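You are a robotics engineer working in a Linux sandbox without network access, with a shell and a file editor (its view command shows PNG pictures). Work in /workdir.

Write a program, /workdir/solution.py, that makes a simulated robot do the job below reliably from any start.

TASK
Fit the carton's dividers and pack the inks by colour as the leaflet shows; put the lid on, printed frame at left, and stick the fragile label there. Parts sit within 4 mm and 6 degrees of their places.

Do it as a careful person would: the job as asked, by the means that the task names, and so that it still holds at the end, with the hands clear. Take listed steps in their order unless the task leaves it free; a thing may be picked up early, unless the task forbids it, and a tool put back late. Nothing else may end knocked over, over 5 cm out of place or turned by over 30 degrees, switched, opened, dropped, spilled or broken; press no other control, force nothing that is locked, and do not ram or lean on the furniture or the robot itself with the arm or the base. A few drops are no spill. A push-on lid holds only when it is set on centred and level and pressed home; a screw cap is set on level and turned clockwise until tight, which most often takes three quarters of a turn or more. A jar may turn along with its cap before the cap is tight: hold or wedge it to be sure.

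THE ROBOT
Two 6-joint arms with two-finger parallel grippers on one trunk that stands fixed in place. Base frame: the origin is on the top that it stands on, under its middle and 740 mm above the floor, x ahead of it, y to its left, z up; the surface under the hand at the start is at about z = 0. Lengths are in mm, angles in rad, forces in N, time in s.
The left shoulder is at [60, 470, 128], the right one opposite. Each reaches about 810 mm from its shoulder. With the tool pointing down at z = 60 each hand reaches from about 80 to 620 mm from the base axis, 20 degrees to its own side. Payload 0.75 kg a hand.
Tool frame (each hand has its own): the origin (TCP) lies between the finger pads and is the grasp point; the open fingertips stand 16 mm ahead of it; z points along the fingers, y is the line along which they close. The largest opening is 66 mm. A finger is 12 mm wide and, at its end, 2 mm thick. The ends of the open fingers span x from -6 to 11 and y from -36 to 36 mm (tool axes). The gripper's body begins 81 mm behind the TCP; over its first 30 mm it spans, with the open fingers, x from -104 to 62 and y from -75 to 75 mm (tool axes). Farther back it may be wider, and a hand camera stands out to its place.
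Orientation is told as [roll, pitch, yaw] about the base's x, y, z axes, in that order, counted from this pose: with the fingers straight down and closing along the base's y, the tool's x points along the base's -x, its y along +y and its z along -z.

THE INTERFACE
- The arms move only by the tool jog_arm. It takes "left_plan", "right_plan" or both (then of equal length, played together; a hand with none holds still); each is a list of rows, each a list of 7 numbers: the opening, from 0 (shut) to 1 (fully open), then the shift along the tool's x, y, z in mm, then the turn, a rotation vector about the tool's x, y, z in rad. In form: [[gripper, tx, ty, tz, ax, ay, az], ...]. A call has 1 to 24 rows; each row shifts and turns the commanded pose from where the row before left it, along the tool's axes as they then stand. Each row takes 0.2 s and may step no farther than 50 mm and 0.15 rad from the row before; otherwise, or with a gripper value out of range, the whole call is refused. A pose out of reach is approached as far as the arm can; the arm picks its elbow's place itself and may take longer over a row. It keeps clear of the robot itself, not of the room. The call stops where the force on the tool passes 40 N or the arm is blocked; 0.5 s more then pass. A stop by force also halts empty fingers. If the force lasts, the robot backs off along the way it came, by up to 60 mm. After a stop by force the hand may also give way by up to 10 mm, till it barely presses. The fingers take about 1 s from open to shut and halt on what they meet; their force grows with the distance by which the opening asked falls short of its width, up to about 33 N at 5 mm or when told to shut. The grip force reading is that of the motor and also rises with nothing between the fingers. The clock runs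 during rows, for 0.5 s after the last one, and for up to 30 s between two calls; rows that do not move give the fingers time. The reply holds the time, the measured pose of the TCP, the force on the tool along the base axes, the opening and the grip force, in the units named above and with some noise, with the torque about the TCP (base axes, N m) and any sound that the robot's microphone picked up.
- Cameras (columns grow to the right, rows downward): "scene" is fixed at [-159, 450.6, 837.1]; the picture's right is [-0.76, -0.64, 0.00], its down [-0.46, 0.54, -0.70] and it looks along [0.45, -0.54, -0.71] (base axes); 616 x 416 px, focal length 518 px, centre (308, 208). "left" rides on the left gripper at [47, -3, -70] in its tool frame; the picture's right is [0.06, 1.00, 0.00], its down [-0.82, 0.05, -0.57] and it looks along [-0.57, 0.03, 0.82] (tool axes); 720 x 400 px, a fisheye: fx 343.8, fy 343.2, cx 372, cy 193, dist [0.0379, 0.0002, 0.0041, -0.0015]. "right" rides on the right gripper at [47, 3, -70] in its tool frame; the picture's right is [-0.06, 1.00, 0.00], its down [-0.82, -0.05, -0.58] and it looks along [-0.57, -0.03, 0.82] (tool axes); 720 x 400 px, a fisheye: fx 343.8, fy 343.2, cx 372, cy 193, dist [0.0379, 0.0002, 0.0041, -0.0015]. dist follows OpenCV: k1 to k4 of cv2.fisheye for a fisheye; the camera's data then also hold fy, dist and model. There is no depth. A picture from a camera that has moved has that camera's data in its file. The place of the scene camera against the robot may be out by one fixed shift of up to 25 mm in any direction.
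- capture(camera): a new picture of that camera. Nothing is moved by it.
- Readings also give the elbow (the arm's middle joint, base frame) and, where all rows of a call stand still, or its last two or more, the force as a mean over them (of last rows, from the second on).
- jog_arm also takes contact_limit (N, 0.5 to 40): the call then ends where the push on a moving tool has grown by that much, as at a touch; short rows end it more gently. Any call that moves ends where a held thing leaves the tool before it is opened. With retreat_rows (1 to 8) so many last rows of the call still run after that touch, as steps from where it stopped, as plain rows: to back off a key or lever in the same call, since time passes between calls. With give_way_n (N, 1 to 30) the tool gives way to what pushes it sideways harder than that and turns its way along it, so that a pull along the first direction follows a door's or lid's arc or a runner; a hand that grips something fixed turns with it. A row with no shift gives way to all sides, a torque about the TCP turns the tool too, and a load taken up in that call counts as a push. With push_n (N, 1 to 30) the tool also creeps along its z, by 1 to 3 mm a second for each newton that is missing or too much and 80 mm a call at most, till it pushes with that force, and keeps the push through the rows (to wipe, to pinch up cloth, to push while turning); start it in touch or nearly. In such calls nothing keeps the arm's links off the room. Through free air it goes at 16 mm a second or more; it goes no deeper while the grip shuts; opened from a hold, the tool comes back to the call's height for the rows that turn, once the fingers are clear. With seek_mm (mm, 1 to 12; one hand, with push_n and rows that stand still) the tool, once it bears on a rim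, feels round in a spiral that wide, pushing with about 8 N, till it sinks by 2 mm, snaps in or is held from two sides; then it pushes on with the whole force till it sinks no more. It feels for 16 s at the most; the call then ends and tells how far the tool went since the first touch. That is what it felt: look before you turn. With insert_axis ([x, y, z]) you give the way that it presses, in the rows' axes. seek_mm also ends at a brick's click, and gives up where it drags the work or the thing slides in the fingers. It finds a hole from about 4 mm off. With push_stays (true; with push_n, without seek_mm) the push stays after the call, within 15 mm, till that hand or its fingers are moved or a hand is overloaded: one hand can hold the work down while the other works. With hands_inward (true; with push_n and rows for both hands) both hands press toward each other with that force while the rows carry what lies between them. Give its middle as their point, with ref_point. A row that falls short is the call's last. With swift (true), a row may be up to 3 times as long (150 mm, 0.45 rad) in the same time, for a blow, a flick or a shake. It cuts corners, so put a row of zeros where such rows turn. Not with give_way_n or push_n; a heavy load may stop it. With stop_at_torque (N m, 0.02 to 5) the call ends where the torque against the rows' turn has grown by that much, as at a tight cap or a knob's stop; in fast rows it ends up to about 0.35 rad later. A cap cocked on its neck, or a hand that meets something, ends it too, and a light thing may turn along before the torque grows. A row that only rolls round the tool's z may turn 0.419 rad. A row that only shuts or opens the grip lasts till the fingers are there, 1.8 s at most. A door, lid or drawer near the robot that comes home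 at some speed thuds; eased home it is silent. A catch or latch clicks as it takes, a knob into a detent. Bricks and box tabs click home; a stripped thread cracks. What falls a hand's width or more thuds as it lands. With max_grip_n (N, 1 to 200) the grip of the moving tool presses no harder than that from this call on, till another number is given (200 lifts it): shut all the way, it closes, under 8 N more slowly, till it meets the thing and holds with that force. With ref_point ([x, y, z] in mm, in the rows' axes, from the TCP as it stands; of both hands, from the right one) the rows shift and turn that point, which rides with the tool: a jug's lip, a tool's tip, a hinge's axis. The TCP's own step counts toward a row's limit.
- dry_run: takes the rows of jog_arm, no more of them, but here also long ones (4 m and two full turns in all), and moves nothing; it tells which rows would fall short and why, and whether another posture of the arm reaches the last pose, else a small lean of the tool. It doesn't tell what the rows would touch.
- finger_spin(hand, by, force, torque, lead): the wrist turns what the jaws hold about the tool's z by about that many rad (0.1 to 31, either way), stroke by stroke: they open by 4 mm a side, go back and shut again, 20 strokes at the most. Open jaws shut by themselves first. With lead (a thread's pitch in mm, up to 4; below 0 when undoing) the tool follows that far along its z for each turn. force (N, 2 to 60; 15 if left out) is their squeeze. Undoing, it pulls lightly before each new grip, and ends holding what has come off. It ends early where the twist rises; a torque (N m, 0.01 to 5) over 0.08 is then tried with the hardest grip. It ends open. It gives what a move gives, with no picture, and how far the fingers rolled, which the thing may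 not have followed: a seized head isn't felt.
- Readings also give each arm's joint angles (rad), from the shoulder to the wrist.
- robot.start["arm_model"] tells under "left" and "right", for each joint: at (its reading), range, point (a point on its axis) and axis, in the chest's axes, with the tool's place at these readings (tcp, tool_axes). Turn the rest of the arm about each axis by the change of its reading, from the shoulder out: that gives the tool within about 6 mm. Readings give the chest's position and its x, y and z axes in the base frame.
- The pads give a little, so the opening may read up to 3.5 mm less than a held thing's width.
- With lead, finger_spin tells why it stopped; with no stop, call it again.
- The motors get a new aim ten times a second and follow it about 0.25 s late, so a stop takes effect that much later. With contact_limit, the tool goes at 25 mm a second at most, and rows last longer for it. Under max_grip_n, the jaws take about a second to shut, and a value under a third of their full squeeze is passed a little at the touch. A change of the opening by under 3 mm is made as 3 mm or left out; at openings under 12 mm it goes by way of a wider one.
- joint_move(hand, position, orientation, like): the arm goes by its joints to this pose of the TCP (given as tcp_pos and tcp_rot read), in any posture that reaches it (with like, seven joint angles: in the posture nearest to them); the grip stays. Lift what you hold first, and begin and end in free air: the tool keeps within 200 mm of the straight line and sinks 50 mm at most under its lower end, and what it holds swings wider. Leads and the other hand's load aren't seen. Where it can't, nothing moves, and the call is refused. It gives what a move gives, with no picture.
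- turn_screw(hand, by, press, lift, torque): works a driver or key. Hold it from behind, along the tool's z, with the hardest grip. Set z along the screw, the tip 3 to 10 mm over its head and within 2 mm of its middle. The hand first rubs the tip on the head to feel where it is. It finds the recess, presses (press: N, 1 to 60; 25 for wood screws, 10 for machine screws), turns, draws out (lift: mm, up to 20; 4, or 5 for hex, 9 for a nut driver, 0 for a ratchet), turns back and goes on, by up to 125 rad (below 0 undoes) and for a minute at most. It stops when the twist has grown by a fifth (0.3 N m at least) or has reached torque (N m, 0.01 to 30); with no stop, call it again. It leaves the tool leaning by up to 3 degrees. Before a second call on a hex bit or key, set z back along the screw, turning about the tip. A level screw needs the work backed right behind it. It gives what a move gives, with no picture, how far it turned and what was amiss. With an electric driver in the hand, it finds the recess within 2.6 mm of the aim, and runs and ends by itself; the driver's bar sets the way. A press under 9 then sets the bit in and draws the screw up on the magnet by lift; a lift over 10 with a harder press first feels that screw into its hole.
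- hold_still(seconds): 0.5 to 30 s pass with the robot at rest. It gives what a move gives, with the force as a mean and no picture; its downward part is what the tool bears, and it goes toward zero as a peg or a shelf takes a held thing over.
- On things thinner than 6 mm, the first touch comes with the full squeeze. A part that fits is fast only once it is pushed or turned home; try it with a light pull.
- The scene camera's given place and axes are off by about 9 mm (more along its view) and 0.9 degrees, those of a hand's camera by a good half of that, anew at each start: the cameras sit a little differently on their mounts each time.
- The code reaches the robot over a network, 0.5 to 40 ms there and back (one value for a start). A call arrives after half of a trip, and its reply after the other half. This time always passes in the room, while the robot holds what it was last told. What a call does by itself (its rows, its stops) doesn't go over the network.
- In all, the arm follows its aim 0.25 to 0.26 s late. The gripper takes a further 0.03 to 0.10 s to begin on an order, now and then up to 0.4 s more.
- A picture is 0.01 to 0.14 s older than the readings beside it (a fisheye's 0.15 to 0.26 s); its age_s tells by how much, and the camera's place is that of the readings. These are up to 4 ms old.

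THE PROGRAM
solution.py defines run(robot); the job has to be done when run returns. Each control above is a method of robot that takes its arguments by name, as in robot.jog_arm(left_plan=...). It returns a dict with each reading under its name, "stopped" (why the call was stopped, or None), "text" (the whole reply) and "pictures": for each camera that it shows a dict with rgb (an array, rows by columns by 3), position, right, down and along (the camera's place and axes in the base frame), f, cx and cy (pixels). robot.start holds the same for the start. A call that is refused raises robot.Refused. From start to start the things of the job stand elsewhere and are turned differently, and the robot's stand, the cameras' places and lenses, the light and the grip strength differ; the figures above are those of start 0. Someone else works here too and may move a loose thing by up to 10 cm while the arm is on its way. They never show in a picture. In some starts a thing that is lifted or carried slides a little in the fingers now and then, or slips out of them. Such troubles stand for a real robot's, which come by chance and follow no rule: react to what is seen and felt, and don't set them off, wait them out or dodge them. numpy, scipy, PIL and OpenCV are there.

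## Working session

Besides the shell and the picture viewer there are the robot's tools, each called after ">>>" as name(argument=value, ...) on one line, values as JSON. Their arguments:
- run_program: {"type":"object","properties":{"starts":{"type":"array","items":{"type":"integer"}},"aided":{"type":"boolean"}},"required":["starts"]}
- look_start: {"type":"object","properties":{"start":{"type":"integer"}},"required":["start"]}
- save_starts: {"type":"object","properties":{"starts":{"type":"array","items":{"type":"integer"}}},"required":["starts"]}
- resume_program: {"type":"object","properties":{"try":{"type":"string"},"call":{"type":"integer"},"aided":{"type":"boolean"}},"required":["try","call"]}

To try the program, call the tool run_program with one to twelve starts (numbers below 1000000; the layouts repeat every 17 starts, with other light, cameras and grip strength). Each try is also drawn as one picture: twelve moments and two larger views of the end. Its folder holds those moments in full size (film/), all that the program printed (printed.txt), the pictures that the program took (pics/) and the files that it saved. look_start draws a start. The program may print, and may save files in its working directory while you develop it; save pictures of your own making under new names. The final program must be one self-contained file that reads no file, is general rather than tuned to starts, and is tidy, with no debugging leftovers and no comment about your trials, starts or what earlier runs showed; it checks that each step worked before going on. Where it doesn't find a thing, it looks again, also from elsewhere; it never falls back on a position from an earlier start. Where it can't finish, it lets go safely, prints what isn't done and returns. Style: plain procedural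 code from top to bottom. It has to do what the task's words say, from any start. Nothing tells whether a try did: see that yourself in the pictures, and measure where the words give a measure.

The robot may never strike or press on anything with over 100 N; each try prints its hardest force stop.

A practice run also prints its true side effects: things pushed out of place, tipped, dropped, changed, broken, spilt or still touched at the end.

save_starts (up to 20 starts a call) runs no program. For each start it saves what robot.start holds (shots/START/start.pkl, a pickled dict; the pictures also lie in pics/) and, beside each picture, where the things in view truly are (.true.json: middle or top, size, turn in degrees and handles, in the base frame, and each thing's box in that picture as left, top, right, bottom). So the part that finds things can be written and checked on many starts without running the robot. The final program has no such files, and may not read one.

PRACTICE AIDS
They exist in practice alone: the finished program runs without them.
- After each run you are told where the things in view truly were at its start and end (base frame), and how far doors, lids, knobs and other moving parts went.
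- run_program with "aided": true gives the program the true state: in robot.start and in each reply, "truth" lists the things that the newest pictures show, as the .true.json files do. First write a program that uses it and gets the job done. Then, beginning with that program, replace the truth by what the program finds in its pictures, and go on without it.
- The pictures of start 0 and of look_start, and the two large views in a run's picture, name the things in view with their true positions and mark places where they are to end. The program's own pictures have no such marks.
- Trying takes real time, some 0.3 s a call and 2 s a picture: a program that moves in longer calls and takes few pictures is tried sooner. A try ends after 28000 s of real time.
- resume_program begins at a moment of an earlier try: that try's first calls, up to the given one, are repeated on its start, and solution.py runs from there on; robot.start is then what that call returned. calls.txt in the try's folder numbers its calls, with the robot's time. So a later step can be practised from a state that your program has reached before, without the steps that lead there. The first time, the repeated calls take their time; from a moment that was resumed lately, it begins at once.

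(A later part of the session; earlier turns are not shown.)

>>> run_program(starts=[0], aided=true)

```text
start 0: the program ran to its end; ended at 11 s after 12 calls; force stops 0; side effects: none; picture: runs/003_start0/film.png
truly, at the start (base frame, mm): shallow carton middle [272.0, -87.0, 31.0], turned -169.0 degrees; long divider middle [372.0, 235.0, 29.0], turned -90.0 degrees; short divider middle [334.0, 235.0, 29.0], turned -90.0 degrees; short divider middle [296.0, 235.0, 29.0], turned -90.0 degrees; short divider middle [258.0, 235.0, 29.0], turned -90.0 degrees; red ink bottle middle [299.0, -437.0, 39.0], turned 81.0 degrees; yellow ink bottle middle [173.0, -299.0, 39.0], turned -73.0 degrees; green ink bottle middle [92.0, -43.0, 39.0], turned 1.0 degrees; blue ink bottle middle [489.0, -151.0, 39.0], turned -26.0 degrees; green ink bottle middle [281.0, -265.0, 39.0], turned 112.0 degrees; blue ink bottle middle [388.0, -255.0, 39.0], turned 129.0 degrees; red ink bottle middle [225.0, -364.0, 39.0], turned -95.0 degrees; yellow ink bottle middle [494.0, -350.0, 39.0], turned -168.0 degrees; carton lid middle [585.0, 292.0, 38.0], turned -162.0 degrees; fragile label middle [442.0, -12.0, 75.0], turned -86.0 degrees; corner post middle [515.0, 472.0, 50.0], turned -90.0 degrees
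truly, at the end (base frame, mm): shallow carton middle [272.0, -87.0, 31.0], turned -169.0 degrees; long divider middle [372.0, 235.0, 29.0], turned -90.0 degrees; short divider middle [334.0, 235.0, 29.0], turned -90.0 degrees; short divider middle [296.0, 235.0, 29.0], turned -90.0 degrees; short divider middle [258.0, 235.0, 29.0], turned -90.0 degrees; red ink bottle middle [299.0, -437.0, 39.0], turned 81.0 degrees; yellow ink bottle middle [173.0, -299.0, 39.0], turned -73.0 degrees; green ink bottle middle [92.0, -43.0, 39.0], turned 1.0 degrees; blue ink bottle middle [489.0, -151.0, 39.0], turned -26.0 degrees; green ink bottle middle [281.0, -265.0, 39.0], turned 112.0 degrees; blue ink bottle middle [388.0, -255.0, 39.0], turned 129.0 degrees; red ink bottle middle [225.0, -364.0, 39.0], turned -95.0 degrees; yellow ink bottle middle [494.0, -350.0, 39.0], turned -168.0 degrees; carton lid middle [585.0, 292.0, 38.0], turned -162.0 degrees; fragile label middle [442.0, -12.0, 75.0], turned -86.0 degrees; corner post middle [515.0, 472.0, 50.0], turned -90.0 degrees
 -3.84]
chest position: [0.1, -0.0, 127.9]
chest axes: [[1.0, 0.0, 0.0], [0.0, 1.0, 0.0], [0.0, 0.0, 1.0]]
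clock: 7.0
left_tcp_pos: [396.0, 470.2, 283.3]
left_tcp_rot: [0.007, 0.021, -0.005]
left_wrist_force: [0.5, 0.4, -0.1]
left_moment: [-0.02, -0.01, -0.03]
left_opening: 65.9
left_grasp_force: 0.1
left_joint angles: [0.003, -0.049, 0.0, 1.445, -0.007, 1.766, -0.003]
left_elbow: [105.0, 469.8, 431.1]
right_tcp_pos: [261.3, -84.7, 206.0]
right_tcp_rot: [-0.024, 0.489, 0.0]
right_wrist_force: [4.4, 4.9, 1.2]
right_moment: [0.0, -0.03, 0.0]
right_opening: 65.9
right_grasp_force: 0.2
right_joint angles: [0.923, 0.473, 0.0, 1.051, 0.393, 1.923, 0.997]
right_elbow: [174.1, -319.1, 368.2]
right joints allow a turn about the tool's z of: [1.92, -4.014]
chest position: [0.1, -0.0, 127.9]
chest axes: [[1.0, 0.0, 0.0], [0.0, 1.0, 0.0], [0.0, 0.0, 1.0]]
clock: 9.1
left_tcp_pos: [328.5, 239.0, 170.9]
left_tcp_rot: [0.017, 0.297, -0.003]
left_wrist_force: [-3.1, 2.6, -1.5]
left_moment: [0.08, -0.01, -0.07]
left_opening: 65.9
left_grasp_force: 0.1
left_joint angles: [0.623, 0.162, 0.0, 1.587, 0.157, 1.648, 0.607]
left_elbow: [147.0, 408.0, 415.0]
right_tcp_pos: [261.1, -85.4, 206.2]
right_tcp_rot: [-0.025, 0.494, -0.003]
right_wrist_force: [3.7, 5.3, 1.6]
right_moment: [0.01, -0.09, -0.01]
right_opening: 65.9
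right_grasp_force: 0.1
right_joint angles: [0.922, 0.471, 0.0, 1.054, 0.398, 1.923, 0.998]
right_elbow: [174.1, -319.1, 368.2]
left joints allow a turn about the tool's z of: [3.665, -2.443]
chest position: [0.1, -0.0, 127.9]
chest axes: [[1.0, 0.0, 0.0], [0.0, 1.0, 0.0], [0.0, 0.0, 1.0]]
clock: 10.9
left_tcp_pos: [502.0, 276.1, 209.3]
left_tcp_rot: [0.009, 0.29, 0.003]
left_wrist_force: [-4.6, 1.8, -0.1]
left_moment: [0.01, -0.02, 0.08]
left_opening: 65.9
left_grasp_force: 0.0
left_joint angles: [0.372, 0.784, 0.0, 0.44, 0.12, 2.19, 0.431]
left_elbow: [296.8, 378.1, 298.1]
left hand out of reach, approached as far as the arm can: row 6 (row 6: joint 5 at its end (1 is at the shoulder); short by 29.0 mm and 0.0 rad)
right_tcp_pos: [261.1, -85.6, 206.3]
right_tcp_rot: [-0.025, 0.494, -0.003]
right_wrist_force: [3.3, 4.9, 0.6]
right_moment: [-0.03, -0.06, 0.01]
right_opening: 65.9
right_grasp_force: 0.0
right_joint angles: [0.922, 0.469, 0.0, 1.054, 0.398, 1.923, 0.998]
right_elbow: [173.9, -319.9, 368.9]
left joints allow a turn about the tool's z of: [3.491, -2.618]
chest position: [0.1, -0.0, 127.9]
chest axes: [[1.0, 0.0, 0.0], [0.0, 1.0, 0.0], [0.0, 0.0, 1.0]]
```

```bash
cd /workdir; ls -R runs/003_start0; head -c 5000 runs/003_start0/printed.txt; cat runs/003_start0/calls.txt
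```

```text
runs/003_start0:
calls.txt
film
film.png
pics
printed.txt
solution.py

runs/003_start0/film:
00_0s.png
01_0s.png
02_7s.png
03_7s.png
04_7s.png
05_7s.png
06_7s.png
07_7s.png
08_7s.png
09_7s.png
10_11s.png
11_11s.png

runs/003_start0/pics:
000_left.json
000_left.png
000_right.json
000_right.png
000_scene.json
000_scene.png
003_right.json
003_right.png
005_right.json
005_right.png
008_right.json
008_right.png
009_scene.json
009_scene.png
011_left.json
011_left.png
013_left.json
013_left.png
/workdir/runs/003_start0 ['.link', 'solution.py', 'printed.txt', 'pics'] True ['Refused', '__class__', '__delattr__', '__dict__', '__dir__', '__doc__', '__eq__', '__firstlineno__', '__format__', '__ge__', '__getattr__', '__getattribute__', '__getstate__', '__gt__', '__hash__', '__init__', '__init_subclass__', '__le__', '__lt__', '__module__', '__ne__', '__new__', '__reduce__', '__reduce_ex__', '__repr__', '__setattr__', '__sizeof__', '__static_attributes__', '__str__', '__subclasshook__', '__weakref__', '_answer', '_n', 'start']
clock: 2.2
left_tcp_pos: [396.0, 470.3, 283.3]
left_tcp_rot: [0.005, 0.021, -0.005]
left_wrist_force: [0.5, 0.2, 0.2]
left_moment: [0.01, -0.02, -0.01]
left_opening: 65.9
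left_grasp_force: 0.1
left_joint angles: [0.003, -0.049, 0.0, 1.445, -0.007, 1.766, -0.003]
left_elbow: [105.0, 469.8, 431.1]
right_tcp_pos: [377.1, -202.2, 287.5]
right_tcp_rot: [-0.009, 0.005, 0.005]
right_wrist_force: [-3.8, -3.2, -3.6]
right_moment: [0.02, -0.01, 0.04]
right_opening: 65.9
right_grasp_force: 0.1
right_joint angles: [0.703, 0.237, 0.0, 1.058, -0.003, 1.857, 0.696]
right_elbow: [158.0, -386.9, 406.0]
right joints allow a turn about the tool's z of: [2.269, -3.665]
chest position: [0.1, -0.0, 127.9]
chest axes: [[1.0, 0.0, 0.0], [0.0, 1.0, 0.0], [0.0, 0.0, 1.0]] dict_keys(['stopped', 'text', 'clock', 'left_tcp_pos', 'left_tcp_rot', 'left_wrist_force', 'left_moment', 'left_opening', 'left_grasp_force', 'left_joint angles', 'left_elbow', 'right_tcp_pos', 'right_tcp_rot', 'right_wrist_force', 'right_moment', 'right_opening', 'right_grasp_force', 'right_joint angles', 'right_elbow', "right joints allow a turn about the tool's z of", 'chest position', 'chest axes', 'truth', 'pictures']) [] 1.4283947944641113
clock: 3.8
left_tcp_pos: [396.0, 470.3, 283.3]
left_tcp_rot: [0.007, 0.021, -0.005]
left_wrist_force: [0.2, -0.5, 0.5]
left_moment: [-0.01, -0.04, 0.0]
left_opening: 65.9
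left_grasp_force: 0.0
left_joint angles: [0.003, -0.049, 0.0, 1.445, -0.007, 1.766, -0.003]
left_elbow: [105.0, 469.8, 431.1]
right_tcp_pos: [396.7, -19.5, 252.1]
right_tcp_rot: [-0.026, -0.497, 0.023]
right_wrist_force: [-4.5, -6.7, -3.6]
right_moment: [0.0, -0.01, 0.02]
right_opening: 65.9
right_grasp_force: 0.0
right_joint angles: [1.082, 0.656, 0.0, 0.581, -0.445, 1.66, 0.97]
right_elbow: [168.1, -266.9, 329.1]
right joints allow a turn about the tool's z of: [2.094, -4.014]
chest position: [0.1, -0.0, 127.9]
chest axes: [[1.0, 0.0, 0.0], [0.0, 1.0, 0.0], [0.0, 0.0, 1.0]] 1.0373706817626953
taken dict_keys(['stopped', 'text', 'taken', 'truth', 'pictures']) 1.0989534854888916
clock: 4.8
left_tcp_pos: [396.0, 470.2, 283.3]
left_tcp_rot: [0.007, 0.021, -0.005]
left_wrist_force: [-0.1, -0.5, 0.6]
left_moment: [-0.02, -0.02, 0.02]
left_opening: 65.9
left_grasp_force: 0.1
left_joint angles: [0.003, -0.049, 0.0, 1.445, -0.007, 1.766, -0.003]
left_elbow: [105.0, 469.8, 431.1]
right_tcp_pos: [448.8, -22.1, 229.6]
right_tcp_rot: [-0.022, -0.506, 0.007]
right_wrist_force: [-2.9, -5.0, -1.5]
right_moment: [0.0, -0.07, -0.02]
right_opening: 65.9
right_grasp_force: 0.1
right_joint angles: [0.997, 0.843, 0.0, 0.311, -0.435, 1.7, 0.874]
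right_elbow: [202.9, -249.1, 282.7]
right hand out of reach, approached as far as the arm can: row 2 (row 2: the arm is stretched; short by 11.0 mm and 0.0 rad)
right joints allow a turn about the tool's z of: [2.094, -3.84]
chest position: [0.1, -0.0, 127.9]
chest axes: [[1.0, 0.0, 0.0], [0.0, 1.0, 0.0], [0.0, 0.0, 1.0]]
clock: 7.0
left_tcp_pos: [396.0, 470.2, 283.3]
left_tcp_rot: [0.007, 0.021, -0.005]
left_wrist_force: [0.5, 0.4, -0.1]
left_moment: [-0.02, -0.01, -0.03]
left_opening: 65.9
left_grasp_force: 0.1
left_joint angles: [0.003, -0.049, 0.0, 1.445, -0.007, 1.766, -0.003]
left_elbow: [105.0, 469.8, 431.1]
right_tcp_pos: [261.3, -84.7, 206.0]
right_tcp_rot: [-0.024, 0.489, 0.0]
right_wrist_force: [4.4, 4.9, 1.2]
right_moment: [0.0, -0.03, 0.0]
right_opening: 65.9
right_grasp_force: 0.2
right_joint angles: [0.923, 0.473, 0.0, 1.051, 0.393, 1.923, 0.997]
right_elbow: [174.1, -319.1, 368.2]
right joints allow a turn about the tool's z of: [1.92, -4.014]
chest position: [0.1, -0.0, 127.9]
chest axes: [[1.0, 0.0, 0.0], [0.0, 1.0, 0.0], [0.0, 0.0, 1.0]]
clock: 9.1
left_tcp_pos: [328.5, 239.0, 170.9]
left_tcp_rot: [0.017, 0.297, -0.003]
left_wrist_force: [-3.1, 2.6, -1.5]
left_moment: [0.08, -0.01, -0.07]
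left_opening: 65.9
left_grasp_force: 0.1
left_joint angles: [0.623, 0.162, 0.0, 1.587, 0.157, 1.648, 0.607]
left_elbow: [147.0, 408.0, 415.0]
right_tcp_pos: [261.1, -85.4, 206.2]
right_tcp_rot: [-0.025, 0.494, -0.003]
right_wrist_force: [3.7, 5.3, 1.6]
right_moment: [0.01, -0.09, -0.01]
right_opening: 65.9
right_grasp_force: 0.1
right_joint angles: [0.922, 0.471, 0.0, 1.054, 0.398, 1.923, 0.998]
right_elbow: [174.1, -319.1, 368.2]
left joints allow a turn about the tool's z of: [3.665, -2.443]
chest position: [0.1, -0.0, 127.9]
chest axes: [[1.0, 0.0, 0.0], [0.0, 1.0, 0.0], [0.0, 0.0, 1.0]]
clock: 10.9
left_1 2.2 s jog_arm
2 3.8 s jog_arm
3 3.8 s capture
4 4.8 s jog_arm
5 4.9 s capture
6 7.0 s jog_arm
7 7.1 s capture
8 7.1 s capture
9 9.1 s jog_arm
10 9.1 s capture
11 10.9 s jog_arm
12 10.9 s capture
```

View /workdir/runs/003_start0/film.png

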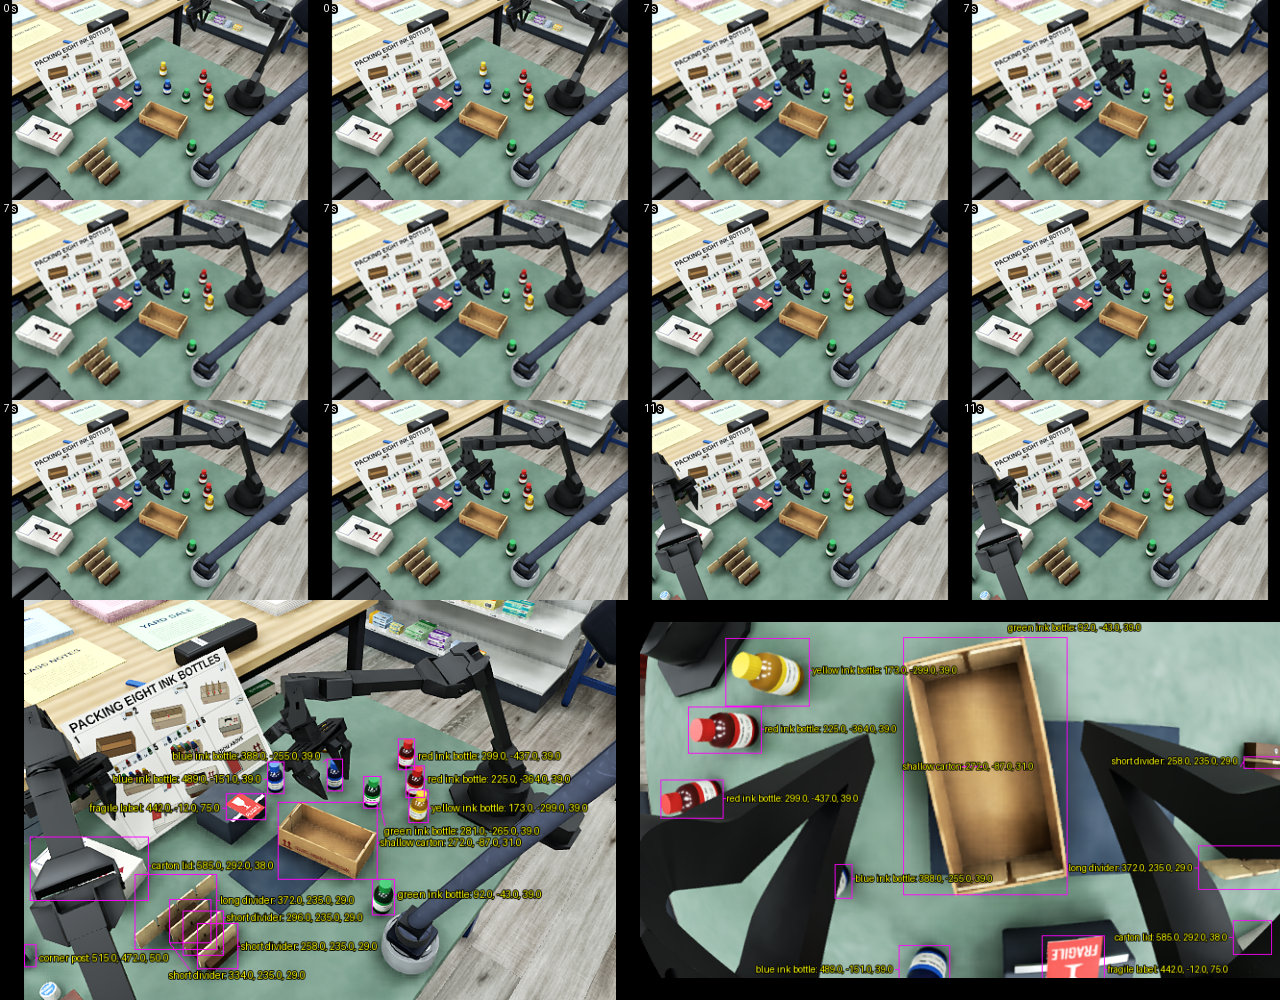

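```bash
cd /workdir; cat > dev/mont.py <<'E'
import sys, cv2, numpy as np
# usage: mont.py out scale cols rot files...
out,scale,cols,rot=sys.argv[1],float(sys.argv[2]),int(sys.argv[3]),int(sys.argv[4])
ims=[]
for f in sys.argv[5:]:
    im=cv2.imread(f)
    if rot and 'scene' not in f: im=im[::-1,::-1].copy()
    im=cv2.resize(im,None,fx=scale,fy=scale,interpolation=cv2.INTER_CUBIC if scale>1 else cv2.INTER_AREA)
    cv2.putText(im,f.split('/')[-1],(3,14),0,0.5,(255,0,255),1)
    ims.append(im)
H=max(i.shape[0] for i in ims);W=max(i.shape[1] for i in ims)
ims=[cv2.copyMakeBorder(i,0,H-i.shape[0],0,W-i.shape[1],0) for i in ims]
while len(ims)%cols: ims.append(np.zeros_like(ims[0]))
cv2.imwrite(out,np.vstack([np.hstack(ims[k:k+cols]) for k in range(0,len(ims),cols)]))
E
P=runs/003_start0/pics; python3 dev/mont.py view/a.png 2 1 1 $P/003_right.png $P/005_right.png;  python3 dev/mont.py view/b.png 2 1 1 $P/011_left.png $P/013_left.png
```

```text
(no output)
```

View /workdir/view/a.png

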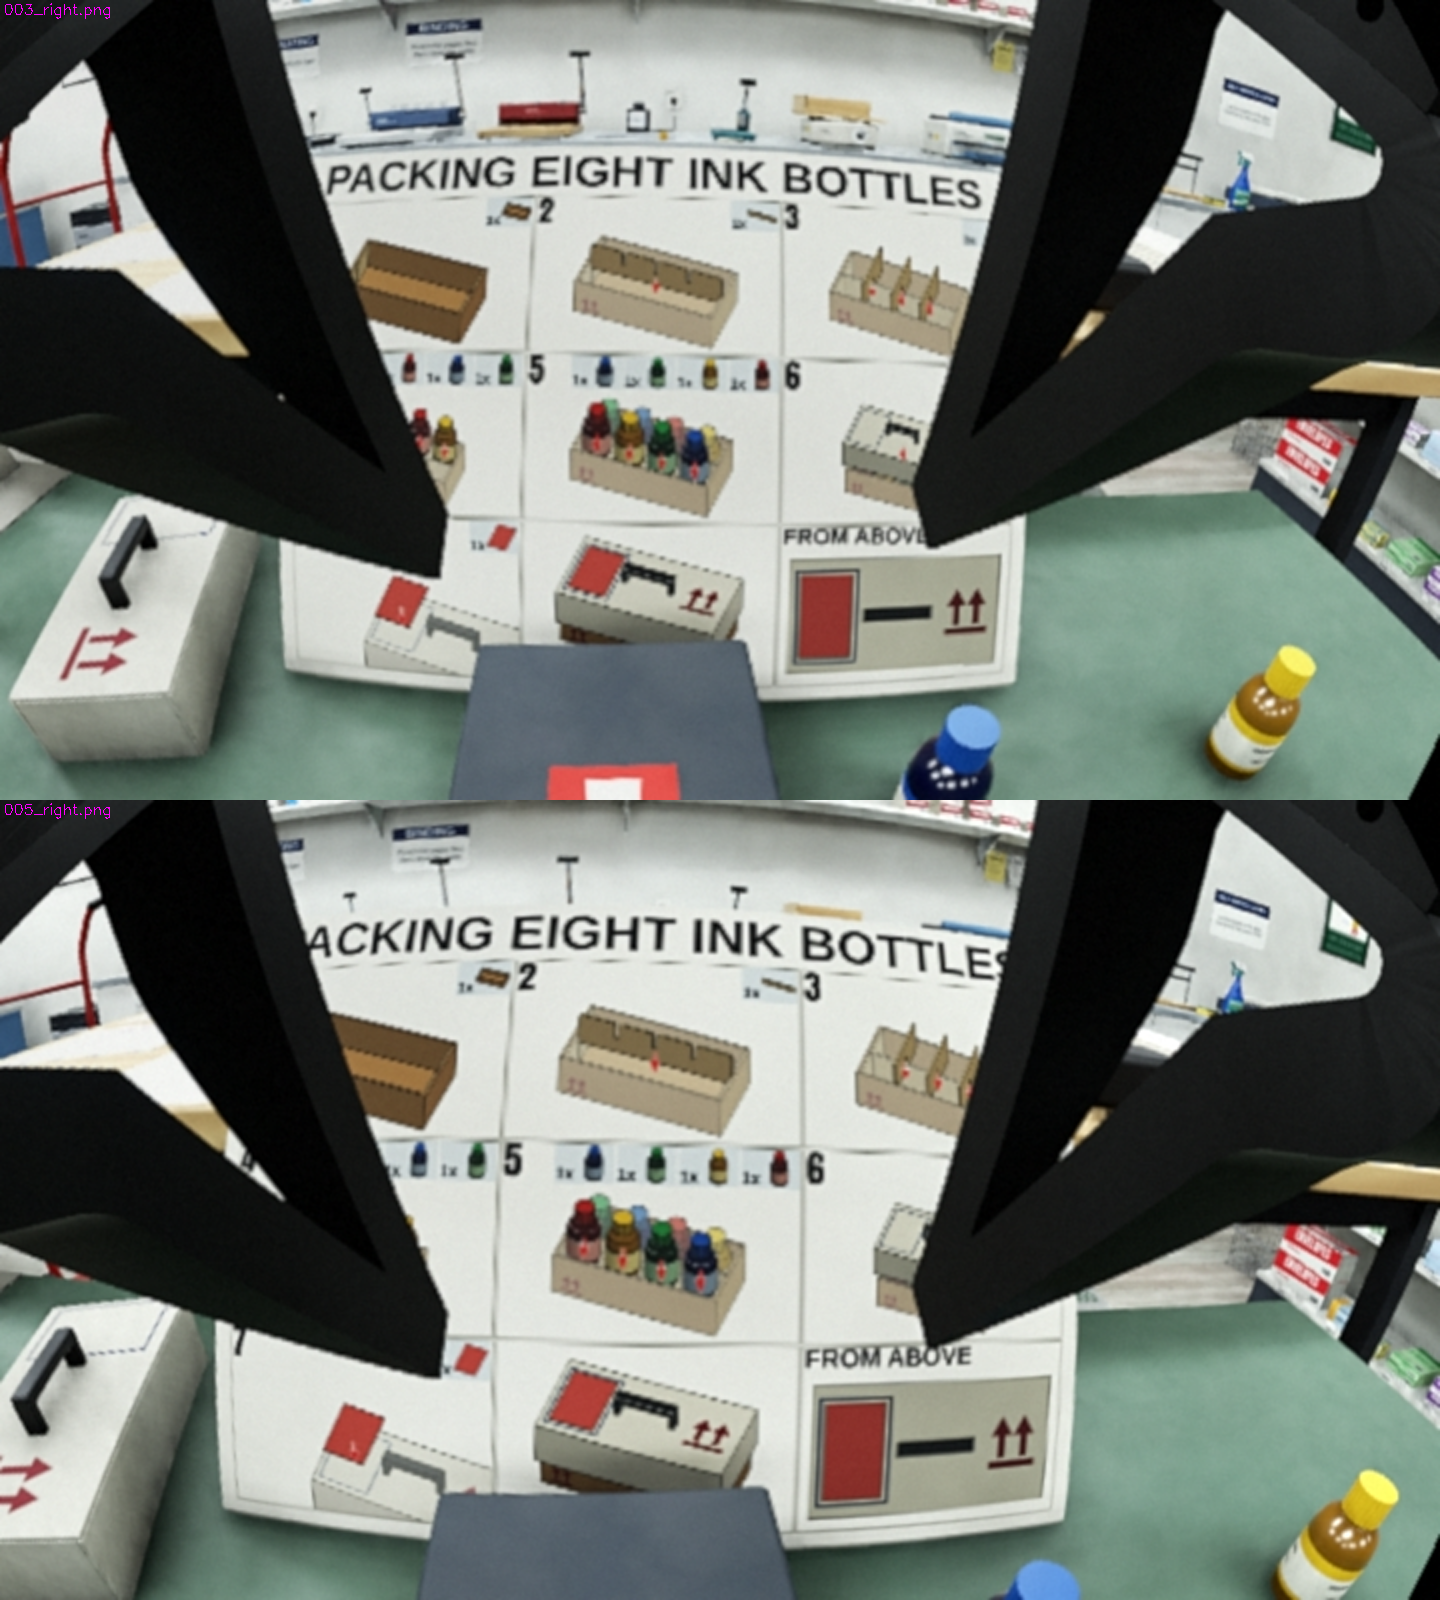

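View /workdir/view/b.png

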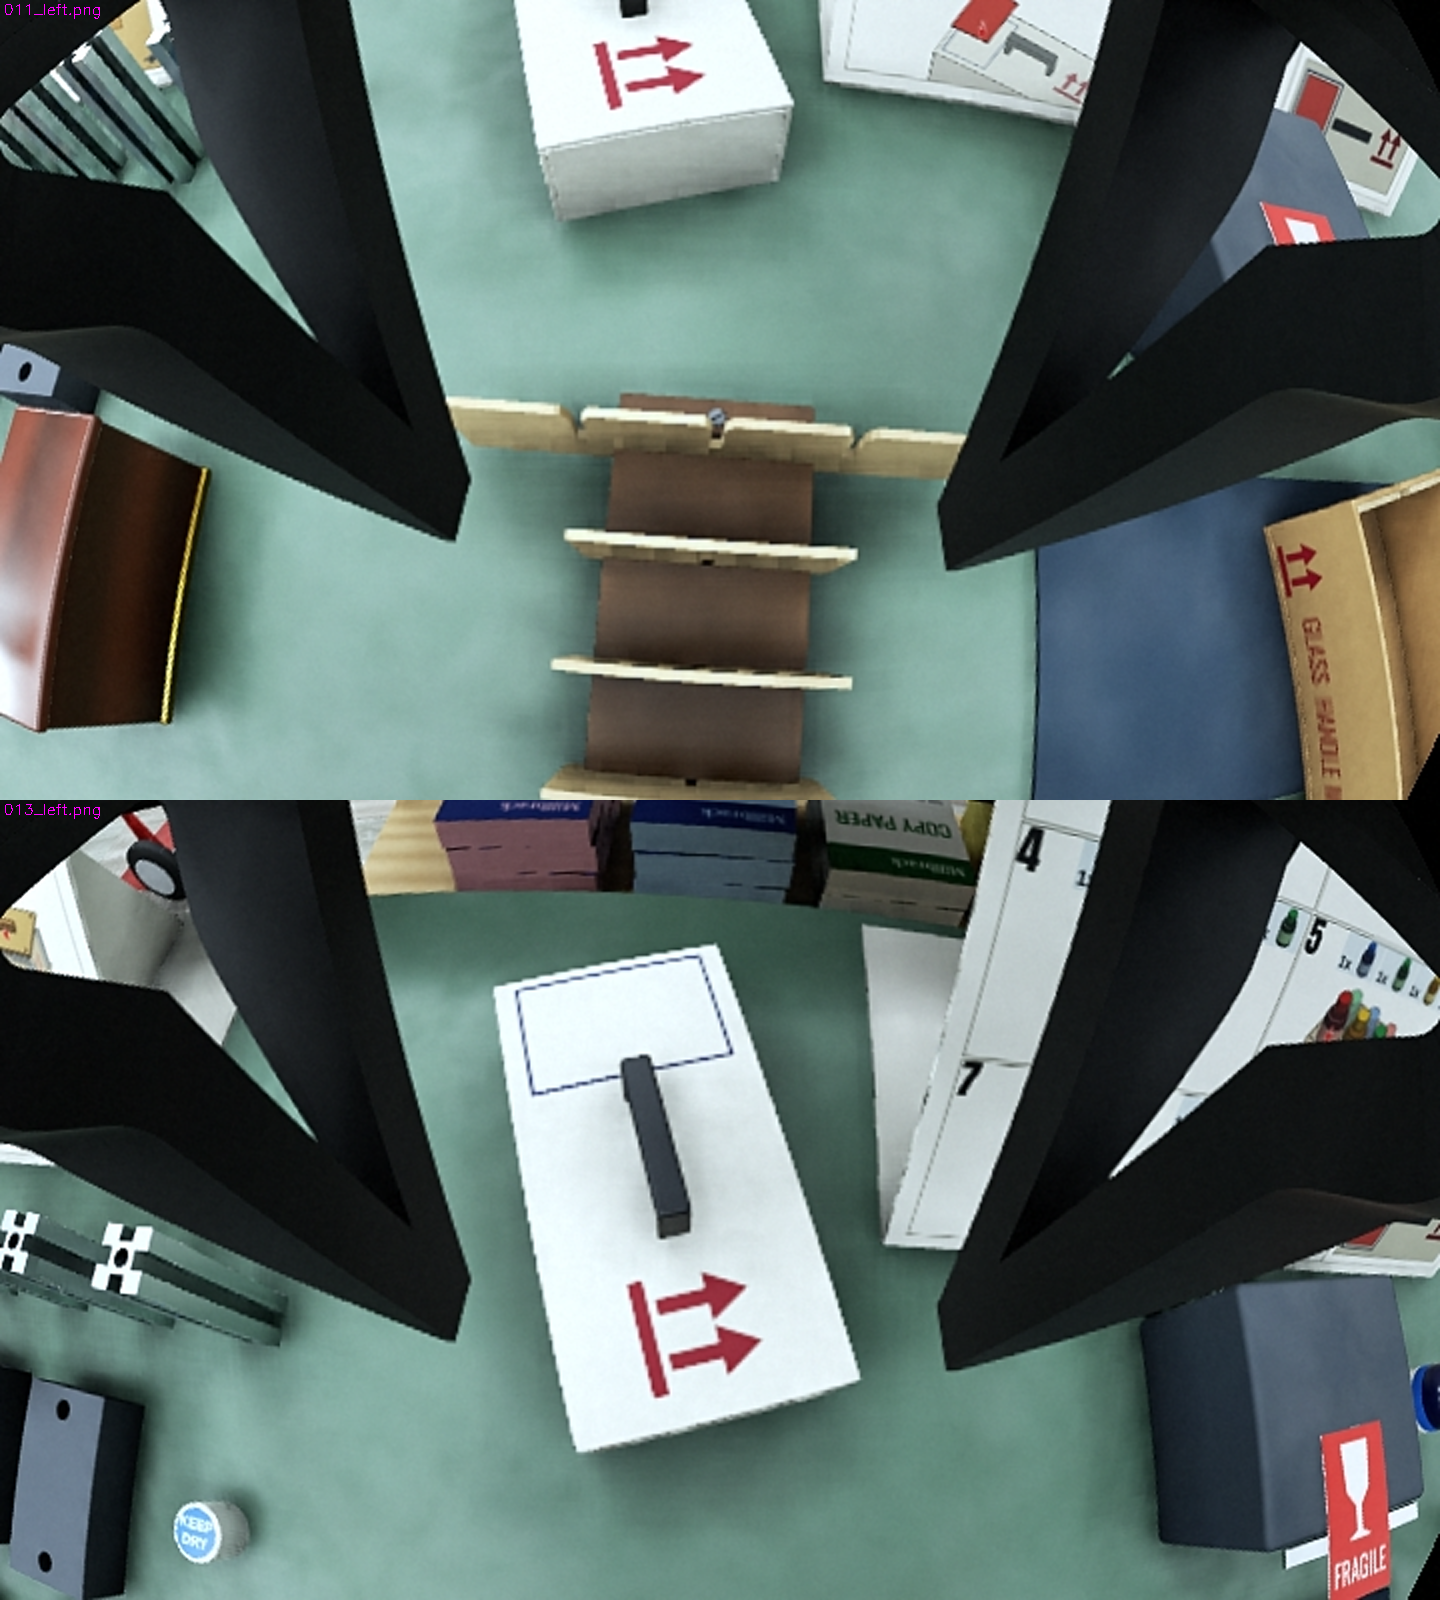

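```bash
cd /workdir; cat > solution.py <<'E'
import sys,os,time
sys.path.insert(0,'/workdir/dev')
def run(robot):
    from base import Arm,rpy,np
    np.set_printoptions(precision=3,suppress=True,linewidth=200)
    L=Arm(robot,'left'); R=Arm(robot,'right')
    def show(A,tag):
        r=A.last;h=A.hand
        print(tag,'cmd',A.p,'err',np.array(r[h+'_tcp_pos'])-A.p,'rot',r[h+'_tcp_rot'],'F',r[h+'_wrist_force'],'q',r[h+'_joint angles'],r['stopped'])
    R.go([280,-100,200],rpy(0,0,0)); show(R,'go')
    for i in range(3):
        R.last=robot.hold_still(seconds=1); show(R,'hold')
    for i in range(2):
        R.go(R.p); show(R,'zero')
    for ax in range(3):
        for sg in (1,-1):
            for i in range(6):
                d=np.zeros(3); d[ax]=sg*1.5
                R.go(R.p+d); show(R,'step%d'%ax)
    for i in range(4):
        R.go(R.p+[0,-30,0]); show(R,'big'); R.go(R.p+[0,30,0]); show(R,'big')
E
```

```text
(no output)
```

>>> run_program(starts=[0])

```text
start 0: the program ran to its end; ended at 42 s after 50 calls; force stops 0; side effects: none; picture: runs/004_start0/film.png
truly, at the start (base frame, mm): shallow carton middle [272.0, -87.0, 31.0], turned -169.0 degrees; long divider middle [372.0, 235.0, 29.0], turned -90.0 degrees; short divider middle [334.0, 235.0, 29.0], turned -90.0 degrees; short divider middle [296.0, 235.0, 29.0], turned -90.0 degrees; short divider middle [258.0, 235.0, 29.0], turned -90.0 degrees; red ink bottle middle [299.0, -437.0, 39.0], turned 81.0 degrees; yellow ink bottle middle [173.0, -299.0, 39.0], turned -73.0 degrees; green ink bottle middle [92.0, -43.0, 39.0], turned 1.0 degrees; blue ink bottle middle [489.0, -151.0, 39.0], turned -26.0 degrees; green ink bottle middle [281.0, -265.0, 39.0],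 turned 112.0 degrees; blue ink bottle middle [388.0, -255.0, 39.0], turned 129.0 degrees; red ink bottle middle [225.0, -364.0, 39.0], turned -95.0 degrees; yellow ink bottle middle [494.0, -350.0, 39.0], turned -168.0 degrees; carton lid middle [585.0, 292.0, 38.0], turned -162.0 degrees; fragile label middle [442.0, -12.0, 75.0], turned -86.0 degrees; corner post middle [515.0, 472.0, 50.0], turned -90.0 degrees
truly, at the end (base frame, mm): shallow carton middle [272.0, -87.0, 31.0], turned -169.0 degrees; long divider middle [372.0, 235.0, 29.0], turned -90.0 degrees; short divider middle [334.0, 235.0, 29.0], turned -90.0 degrees; short divider middle [296.0, 235.0, 29.0], turned -90.0 degrees; short divider middle [258.0, 235.0, 29.0], turned -90.0 degrees; red ink bottle middle [299.0, -437.0, 39.0], turned 81.0 degrees; yellow ink bottle middle [173.0, -299.0, 39.0], turned -73.0 degrees; green ink bottle middle [92.0, -43.0, 39.0], turned 1.0 degrees; blue ink bottle middle [489.0, -151.0, 39.0], turned -26.0 degrees; green ink bottle middle [281.0, -265.0, 39.0], turned 112.0 degrees; blue ink bottle middle [388.0, -255.0, 39.0], turned 129.0 degrees; red ink bottle middle [225.0, -364.0, 39.0], turned -95.0 degrees; yellow ink bottle middle [494.0, -350.0, 39.0], turned -168.0 degrees; carton lid middle [585.0, 292.0, 38.0], turned -162.0 degrees; fragile label middle [442.0, -12.0, 75.0], turned -86.0 degrees; corner post middle [515.0, 472.0, 50.0], turned -90.0 degrees
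[1.044, 0.267, 0.0, 1.337, -0.014, 1.573, 1.042] None
step2 cmd [ 280.  -100.   207.5] err [ -1.3  -0.5 -14.2] rot [-0.036, 0.005, 0.0] F [-0.7, 0.6, -2.6] q [1.044, 0.267, 0.0, 1.333, -0.014, 1.576, 1.042] None
step2 cmd [ 280. -100.  209.] err [ -1.    0.1 -12.2] rot [-0.034, 0.003, 0.0] F [0.1, -0.6, -2.0] q [1.044, 0.265, 0.0, 1.323, -0.014, 1.585, 1.042] None
step2 cmd [ 280.  -100.   207.5] err [ -0.7   0.5 -10.5] rot [-0.032, 0.002, 0.0] F [1.2, 1.6, 0.0] q [1.044, 0.265, 0.0, 1.323, -0.014, 1.581, 1.042] None
step2 cmd [ 280. -100.  206.] err [-0.1  1.3 -8.9] rot [-0.026, -0.002, 0.0] F [0.5, 2.3, -0.1] q [1.042, 0.265, 0.0, 1.321, -0.014, 1.578, 1.042] None
step2 cmd [ 280.  -100.   204.5] err [ 0.3  2.2 -7.1] rot [-0.021, -0.005, 0.0] F [2.9, 4.7, 1.5] q [1.042, 0.265, 0.0, 1.323, -0.014, 1.571, 1.042] None
step2 cmd [ 280. -100.  203.] err [ 0.5  2.2 -6.8] rot [-0.021, -0.005, 0.0] F [1.9, 4.6, 1.7] q [1.042, 0.265, 0.0, 1.326, -0.014, 1.567, 1.042] None
step2 cmd [ 280.  -100.   201.5] err [ 0.6  2.5 -6. ] rot [-0.021, -0.005, 0.0] F [2.5, 3.9, 1.0] q [1.042, 0.265, 0.0, 1.328, -0.014, 1.564, 1.042] None
step2 cmd [ 280. -100.  200.] err [ 0.3  1.8 -8.1] rot [-0.023, -0.004, 0.0] F [1.8, 4.1, 1.0] q [1.042, 0.265, 0.0, 1.34, -0.014, 1.555, 1.042] None
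big cmd [ 280. -130.  200.] err [ 2.6  1.6 -6.6] rot [-0.023, -0.004, -0.002] F [2.7, 3.7, 1.7] q [1.0, 0.178, 0.0, 1.457, -0.014, 1.522, 1.004] None
big cmd [ 280. -100.  200.] err [ 2.4 -4.1 -5.9] rot [-0.018, -0.007, 0.003] F [-3.0, -3.9, -2.3] q [1.031, 0.246, 0.0, 1.36, -0.014, 1.548, 1.028] None
big cmd [ 280. -130.  200.] err [ 3.   0.3 -7.7] rot [-0.021, -0.003, -0.002] F [3.1, 3.9, 0.3] q [0.998, 0.175, 0.0, 1.466, -0.014, 1.517, 1.0] None
big cmd [ 280. -100.  200.] err [ 0.9 -4.8 -6.8] rot [-0.019, -0.005, 0.003] F [-2.7, -3.8, -2.5] q [1.033, 0.241, 0.0, 1.37, -0.014, 1.543, 1.03] None
big cmd [ 280. -130.  200.] err [ 1.2  2.2 -7.9] rot [-0.021, -0.003, -0.002] F [2.6, 4.3, 2.1] q [1.004, 0.178, 0.0, 1.464, -0.014, 1.517, 1.007] None
big cmd [ 280. -100.  200.] err [ 0.3 -4.3 -4.4] rot [-0.018, -0.007, 0.004] F [-2.1, -4.0, -2.8] q [1.035, 0.241, 0.0, 1.361, -0.014, 1.552, 1.031] None
big cmd [ 280. -130.  200.] err [ 1.8  2.  -7. ] rot [-0.023, -0.003, -0.003] F [2.7, 3.7, 1.4] q [1.002, 0.178, 0.0, 1.459, -0.014, 1.52, 1.005] None
big cmd [ 280. -100.  200.] err [ 0.4 -2.9 -4.8] rot [-0.019, -0.007, 0.003] F [-2.4, -4.2, -1.2] q [1.037, 0.246, 0.0, 1.356, -0.014, 1.552, 1.033] None
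```

```bash
cd /workdir; cat runs/004_start0/printed.txt | cut -c1-190
```

```text
go cmd [ 280. -100.  200.] err [-1.  -2.5 -5.7] rot [-0.019, -0.005, 0.005] F [-2.1, -4.0, -2.0] q [1.04, 0.246, 0.0, 1.36, -0.014, 1.55, 1.035] None
hold cmd [ 280. -100.  200.] err [-0.3 -1.1 -5.2] rot [-0.018, -0.007, 0.004] F [-2.8, -3.6, -1.7] q [1.04, 0.25, 0.0, 1.354, -0.014, 1.55, 1.037] None
hold cmd [ 280. -100.  200.] err [-0.2 -0.9 -5.1] rot [-0.018, -0.007, 0.004] F [-2.5, -3.2, -2.3] q [1.04, 0.25, 0.0, 1.353, -0.014, 1.55, 1.037] None
hold cmd [ 280. -100.  200.] err [-0.1 -0.8 -4.9] rot [-0.018, -0.007, 0.004] F [-2.1, -3.5, -1.1] q [1.04, 0.25, 0.0, 1.353, -0.014, 1.55, 1.037] None
zero cmd [ 280. -100.  200.] err [-0.1 -0.7 -4.9] rot [-0.018, -0.007, 0.004] F [-2.3, -2.6, -0.3] q [1.04, 0.25, 0.0, 1.351, -0.014, 1.55, 1.037] None
zero cmd [ 280. -100.  200.] err [-0.1 -0.6 -4.8] rot [-0.016, -0.009, 0.004] F [-1.4, -3.3, -1.4] q [1.04, 0.25, 0.0, 1.351, -0.014, 1.55, 1.037] None
step0 cmd [ 281.5 -100.   200. ] err [-1.5 -0.6 -4.8] rot [-0.016, -0.009, 0.004] F [-2.5, -3.9, -1.2] q [1.04, 0.251, 0.0, 1.351, -0.014, 1.552, 1.037] None
step0 cmd [ 283. -100.  200.] err [-2.3 -0.7 -5.2] rot [-0.018, -0.007, 0.002] F [-2.2, -4.2, -2.9] q [1.038, 0.253, 0.0, 1.349, -0.014, 1.552, 1.037] None
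step0 cmd [ 284.5 -100.   200. ] err [-2.1 -0.9 -4.2] rot [-0.018, -0.007, 0.0] F [-2.8, -3.9, -2.1] q [1.035, 0.255, 0.0, 1.342, -0.014, 1.557, 1.033] None
step0 cmd [ 286. -100.  200.] err [-1.6 -1.6 -5. ] rot [-0.019, -0.007, 0.002] F [-2.9, -3.9, -2.5] q [1.031, 0.258, 0.0, 1.34, -0.014, 1.557, 1.03] None
step0 cmd [ 287.5 -100.   200. ] err [-2.2 -0.9 -4.6] rot [-0.019, -0.007, 0.002] F [-3.4, -3.6, -1.3] q [1.03, 0.262, 0.0, 1.333, -0.014, 1.56, 1.028] None
step0 cmd [ 289. -100.  200.] err [-2.1 -1.  -4.3] rot [-0.019, -0.005, 0.002] F [-2.6, -4.0, -2.8] q [1.026, 0.264, 0.0, 1.328, -0.014, 1.562, 1.025] None
step0 cmd [ 287.5 -100.   200. ] err [-0.5 -0.9 -4.2] rot [-0.019, -0.005, 0.002] F [-1.8, -3.6, -1.6] q [1.026, 0.264, 0.0, 1.328, -0.014, 1.562, 1.025] None
step0 cmd [ 286. -100.  200.] err [ 1.2 -0.6 -4.2] rot [-0.018, -0.007, 0.002] F [0.5, 0.4, 1.0] q [1.026, 0.265, 0.0, 1.328, -0.014, 1.56, 1.025] None
step0 cmd [ 284.5 -100.   200. ] err [ 2.8 -0.6 -4.4] rot [-0.018, -0.007, 0.0] F [1.0, 1.2, 0.8] q [1.026, 0.265, 0.0, 1.328, -0.014, 1.56, 1.025] None
step0 cmd [ 283. -100.  200.] err [ 3.4  0.1 -4.5] rot [-0.016, -0.009, 0.0] F [2.3, 2.6, 1.7] q [1.028, 0.265, 0.0, 1.328, -0.014, 1.559, 1.028] None
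step0 cmd [ 281.5 -100.   200. ] err [ 2.9  0.2 -6.2] rot [-0.019, -0.005, 0.0] F [3.6, 3.9, 2.0] q [1.033, 0.265, 0.0, 1.335, -0.014, 1.557, 1.031] None
step0 cmd [ 280. -100.  200.] err [ 3.4 -0.2 -7.1] rot [-0.023, -0.003, 0.0] F [1.5, 5.0, 1.2] q [1.033, 0.264, 0.0, 1.339, -0.014, 1.557, 1.033] None
step1 cmd [280.  -98.5 200. ] err [ 2.6 -0.9 -7.6] rot [-0.023, -0.003, 0.0] F [2.4, 2.6, 1.2] q [1.037, 0.264, 0.0, 1.339, -0.014, 1.555, 1.037] None
step1 cmd [280. -97. 200.] err [ 1.9 -2.7 -7.5] rot [-0.025, -0.003, 0.0] F [-0.8, -2.8, -2.9] q [1.038, 0.264, 0.0, 1.34, -0.014, 1.559, 1.038] None
step1 cmd [280.  -95.5 200. ] err [ 1.2 -3.6 -6.6] rot [-0.023, -0.003, 0.0] F [-1.2, -3.3, -1.1] q [1.04, 0.264, 0.0, 1.337, -0.014, 1.56, 1.04] None
step1 cmd [280. -94. 200.] err [ 1.1 -3.8 -4.8] rot [-0.019, -0.005, -0.002] F [-2.4, -5.1, -2.4] q [1.042, 0.264, 0.0, 1.33, -0.014, 1.56, 1.042] None
step1 cmd [280.  -92.5 200. ] err [ 1.8 -3.5 -4.6] rot [-0.019, -0.005, -0.002] F [-2.6, -4.6, -2.0] q [1.042, 0.271, 0.0, 1.321, -0.014, 1.564, 1.042] None
step1 cmd [280. -91. 200.] err [ 1.7 -4.1 -4.2] rot [-0.019, -0.007, -0.002] F [-2.5, -4.2, -1.7] q [1.044, 0.272, 0.0, 1.316, -0.014, 1.566, 1.044] None
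step1 cmd [280.  -92.5 200. ] err [ 1.7 -2.4 -4.1] rot [-0.019, -0.007, -0.002] F [-1.8, -2.7, -1.1] q [1.044, 0.272, 0.0, 1.316, -0.014, 1.566, 1.044] None
step1 cmd [280. -94. 200.] err [ 1.9 -0.6 -4.1] rot [-0.017, -0.007, -0.002] F [0.2, 0.5, 0.2] q [1.044, 0.272, 0.0, 1.316, -0.014, 1.564, 1.044] None
step1 cmd [280.  -95.5 200. ] err [ 2.1  1.2 -4.3] rot [-0.016, -0.008, -0.002] F [1.5, 3.3, 1.9] q [1.044, 0.272, 0.0, 1.316, -0.014, 1.564, 1.044] None
step1 cmd [280. -97. 200.] err [ 1.2  1.1 -7.4] rot [-0.023, -0.005, 0.0] F [1.4, 3.6, 0.9] q [1.044, 0.272, 0.0, 1.326, -0.014, 1.56, 1.044] None
step1 cmd [280.  -98.5 200. ] err [ 1.2  2.3 -8.3] rot [-0.025, -0.003, 0.0] F [1.7, 4.5, 1.2] q [1.044, 0.272, 0.0, 1.33, -0.014, 1.559, 1.044] None
step1 cmd [ 280. -100.  200.] err [ 0.4  2.8 -9.2] rot [-0.025, -0.002, 0.0] F [2.5, 5.7, 1.2] q [1.044, 0.271, 0.0, 1.335, -0.014, 1.555, 1.044] None
step2 cmd [ 280.  -100.   201.5] err [  0.    2.1 -10.6] rot [-0.028, 0.0, 0.0] F [1.7, 3.2, -0.2] q [1.044, 0.271, 0.0, 1.337, -0.014, 1.559, 1.044] None
step2 cmd [ 280. -100.  203.] err [ -0.2   1.8 -11.2] rot [-0.03, 0.0, 0.0] F [0.7, 3.9, -0.6] q [1.044, 0.269, 0.0, 1.337, -0.014, 1.562, 1.042] None
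step2 cmd [ 280.  -100.   204.5] err [ -0.6   1.  -12.4] rot [-0.032, 0.0, 0.0] F [0.3, 2.4, -0.7] q [1.044, 0.267, 0.0, 1.337, -0.014, 1.566, 1.042] None
step2 cmd [ 280. -100.  206.] err [ -1.2  -0.1 -13.3] rot [-0.036, 0.004, 0.0] F [-0.4, 1.6, -2.0] q [1.044, 0.267, 0.0, 1.337, -0.014, 1.573, 1.042] None
step2 cmd [ 280.  -100.   207.5] err [ -1.3  -0.5 -14.2] rot [-0.036, 0.005, 0.0] F [-0.7, 0.6, -2.6] q [1.044, 0.267, 0.0, 1.333, -0.014, 1.576, 1.042] None
step2 cmd [ 280. -100.  209.] err [ -1.    0.1 -12.2] rot [-0.034, 0.003, 0.0] F [0.1, -0.6, -2.0] q [1.044, 0.265, 0.0, 1.323, -0.014, 1.585, 1.042] None
step2 cmd [ 280.  -100.   207.5] err [ -0.7   0.5 -10.5] rot [-0.032, 0.002, 0.0] F [1.2, 1.6, 0.0] q [1.044, 0.265, 0.0, 1.323, -0.014, 1.581, 1.042] None
step2 cmd [ 280. -100.  206.] err [-0.1  1.3 -8.9] rot [-0.026, -0.002, 0.0] F [0.5, 2.3, -0.1] q [1.042, 0.265, 0.0, 1.321, -0.014, 1.578, 1.042] None
step2 cmd [ 280.  -100.   204.5] err [ 0.3  2.2 -7.1] rot [-0.021, -0.005, 0.0] F [2.9, 4.7, 1.5] q [1.042, 0.265, 0.0, 1.323, -0.014, 1.571, 1.042] None
step2 cmd [ 280. -100.  203.] err [ 0.5  2.2 -6.8] rot [-0.021, -0.005, 0.0] F [1.9, 4.6, 1.7] q [1.042, 0.265, 0.0, 1.326, -0.014, 1.567, 1.042] None
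step2 cmd [ 280.  -100.   201.5] err [ 0.6  2.5 -6. ] rot [-0.021, -0.005, 0.0] F [2.5, 3.9, 1.0] q [1.042, 0.265, 0.0, 1.328, -0.014, 1.564, 1.042] None
step2 cmd [ 280. -100.  200.] err [ 0.3  1.8 -8.1] rot [-0.023, -0.004, 0.0] F [1.8, 4.1, 1.0] q [1.042, 0.265, 0.0, 1.34, -0.014, 1.555, 1.042] None
big cmd [ 280. -130.  200.] err [ 2.6  1.6 -6.6] rot [-0.023, -0.004, -0.002] F [2.7, 3.7, 1.7] q [1.0, 0.178, 0.0, 1.457, -0.014, 1.522, 1.004] None
big cmd [ 280. -100.  200.] err [ 2.4 -4.1 -5.9] rot [-0.018, -0.007, 0.003] F [-3.0, -3.9, -2.3] q [1.031, 0.246, 0.0, 1.36, -0.014, 1.548, 1.028] None
big cmd [ 280. -130.  200.] err [ 3.   0.3 -7.7] rot [-0.021, -0.003, -0.002] F [3.1, 3.9, 0.3] q [0.998, 0.175, 0.0, 1.466, -0.014, 1.517, 1.0] None
big cmd [ 280. -100.  200.] err [ 0.9 -4.8 -6.8] rot [-0.019, -0.005, 0.003] F [-2.7, -3.8, -2.5] q [1.033, 0.241, 0.0, 1.37, -0.014, 1.543, 1.03] None
big cmd [ 280. -130.  200.] err [ 1.2  2.2 -7.9] rot [-0.021, -0.003, -0.002] F [2.6, 4.3, 2.1] q [1.004, 0.178, 0.0, 1.464, -0.014, 1.517, 1.007] None
big cmd [ 280. -100.  200.] err [ 0.3 -4.3 -4.4] rot [-0.018, -0.007, 0.004] F [-2.1, -4.0, -2.8] q [1.035, 0.241, 0.0, 1.361, -0.014, 1.552, 1.031] None
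big cmd [ 280. -130.  200.] err [ 1.8  2.  -7. ] rot [-0.023, -0.003, -0.003] F [2.7, 3.7, 1.4] q [1.002, 0.178, 0.0, 1.459, -0.014, 1.52, 1.005] None
big cmd [ 280. -100.  200.] err [ 0.4 -2.9 -4.8] rot [-0.019, -0.007, 0.003] F [-2.4, -4.2, -1.2] q [1.037, 0.246, 0.0, 1.356, -0.014, 1.552, 1.033] None
```

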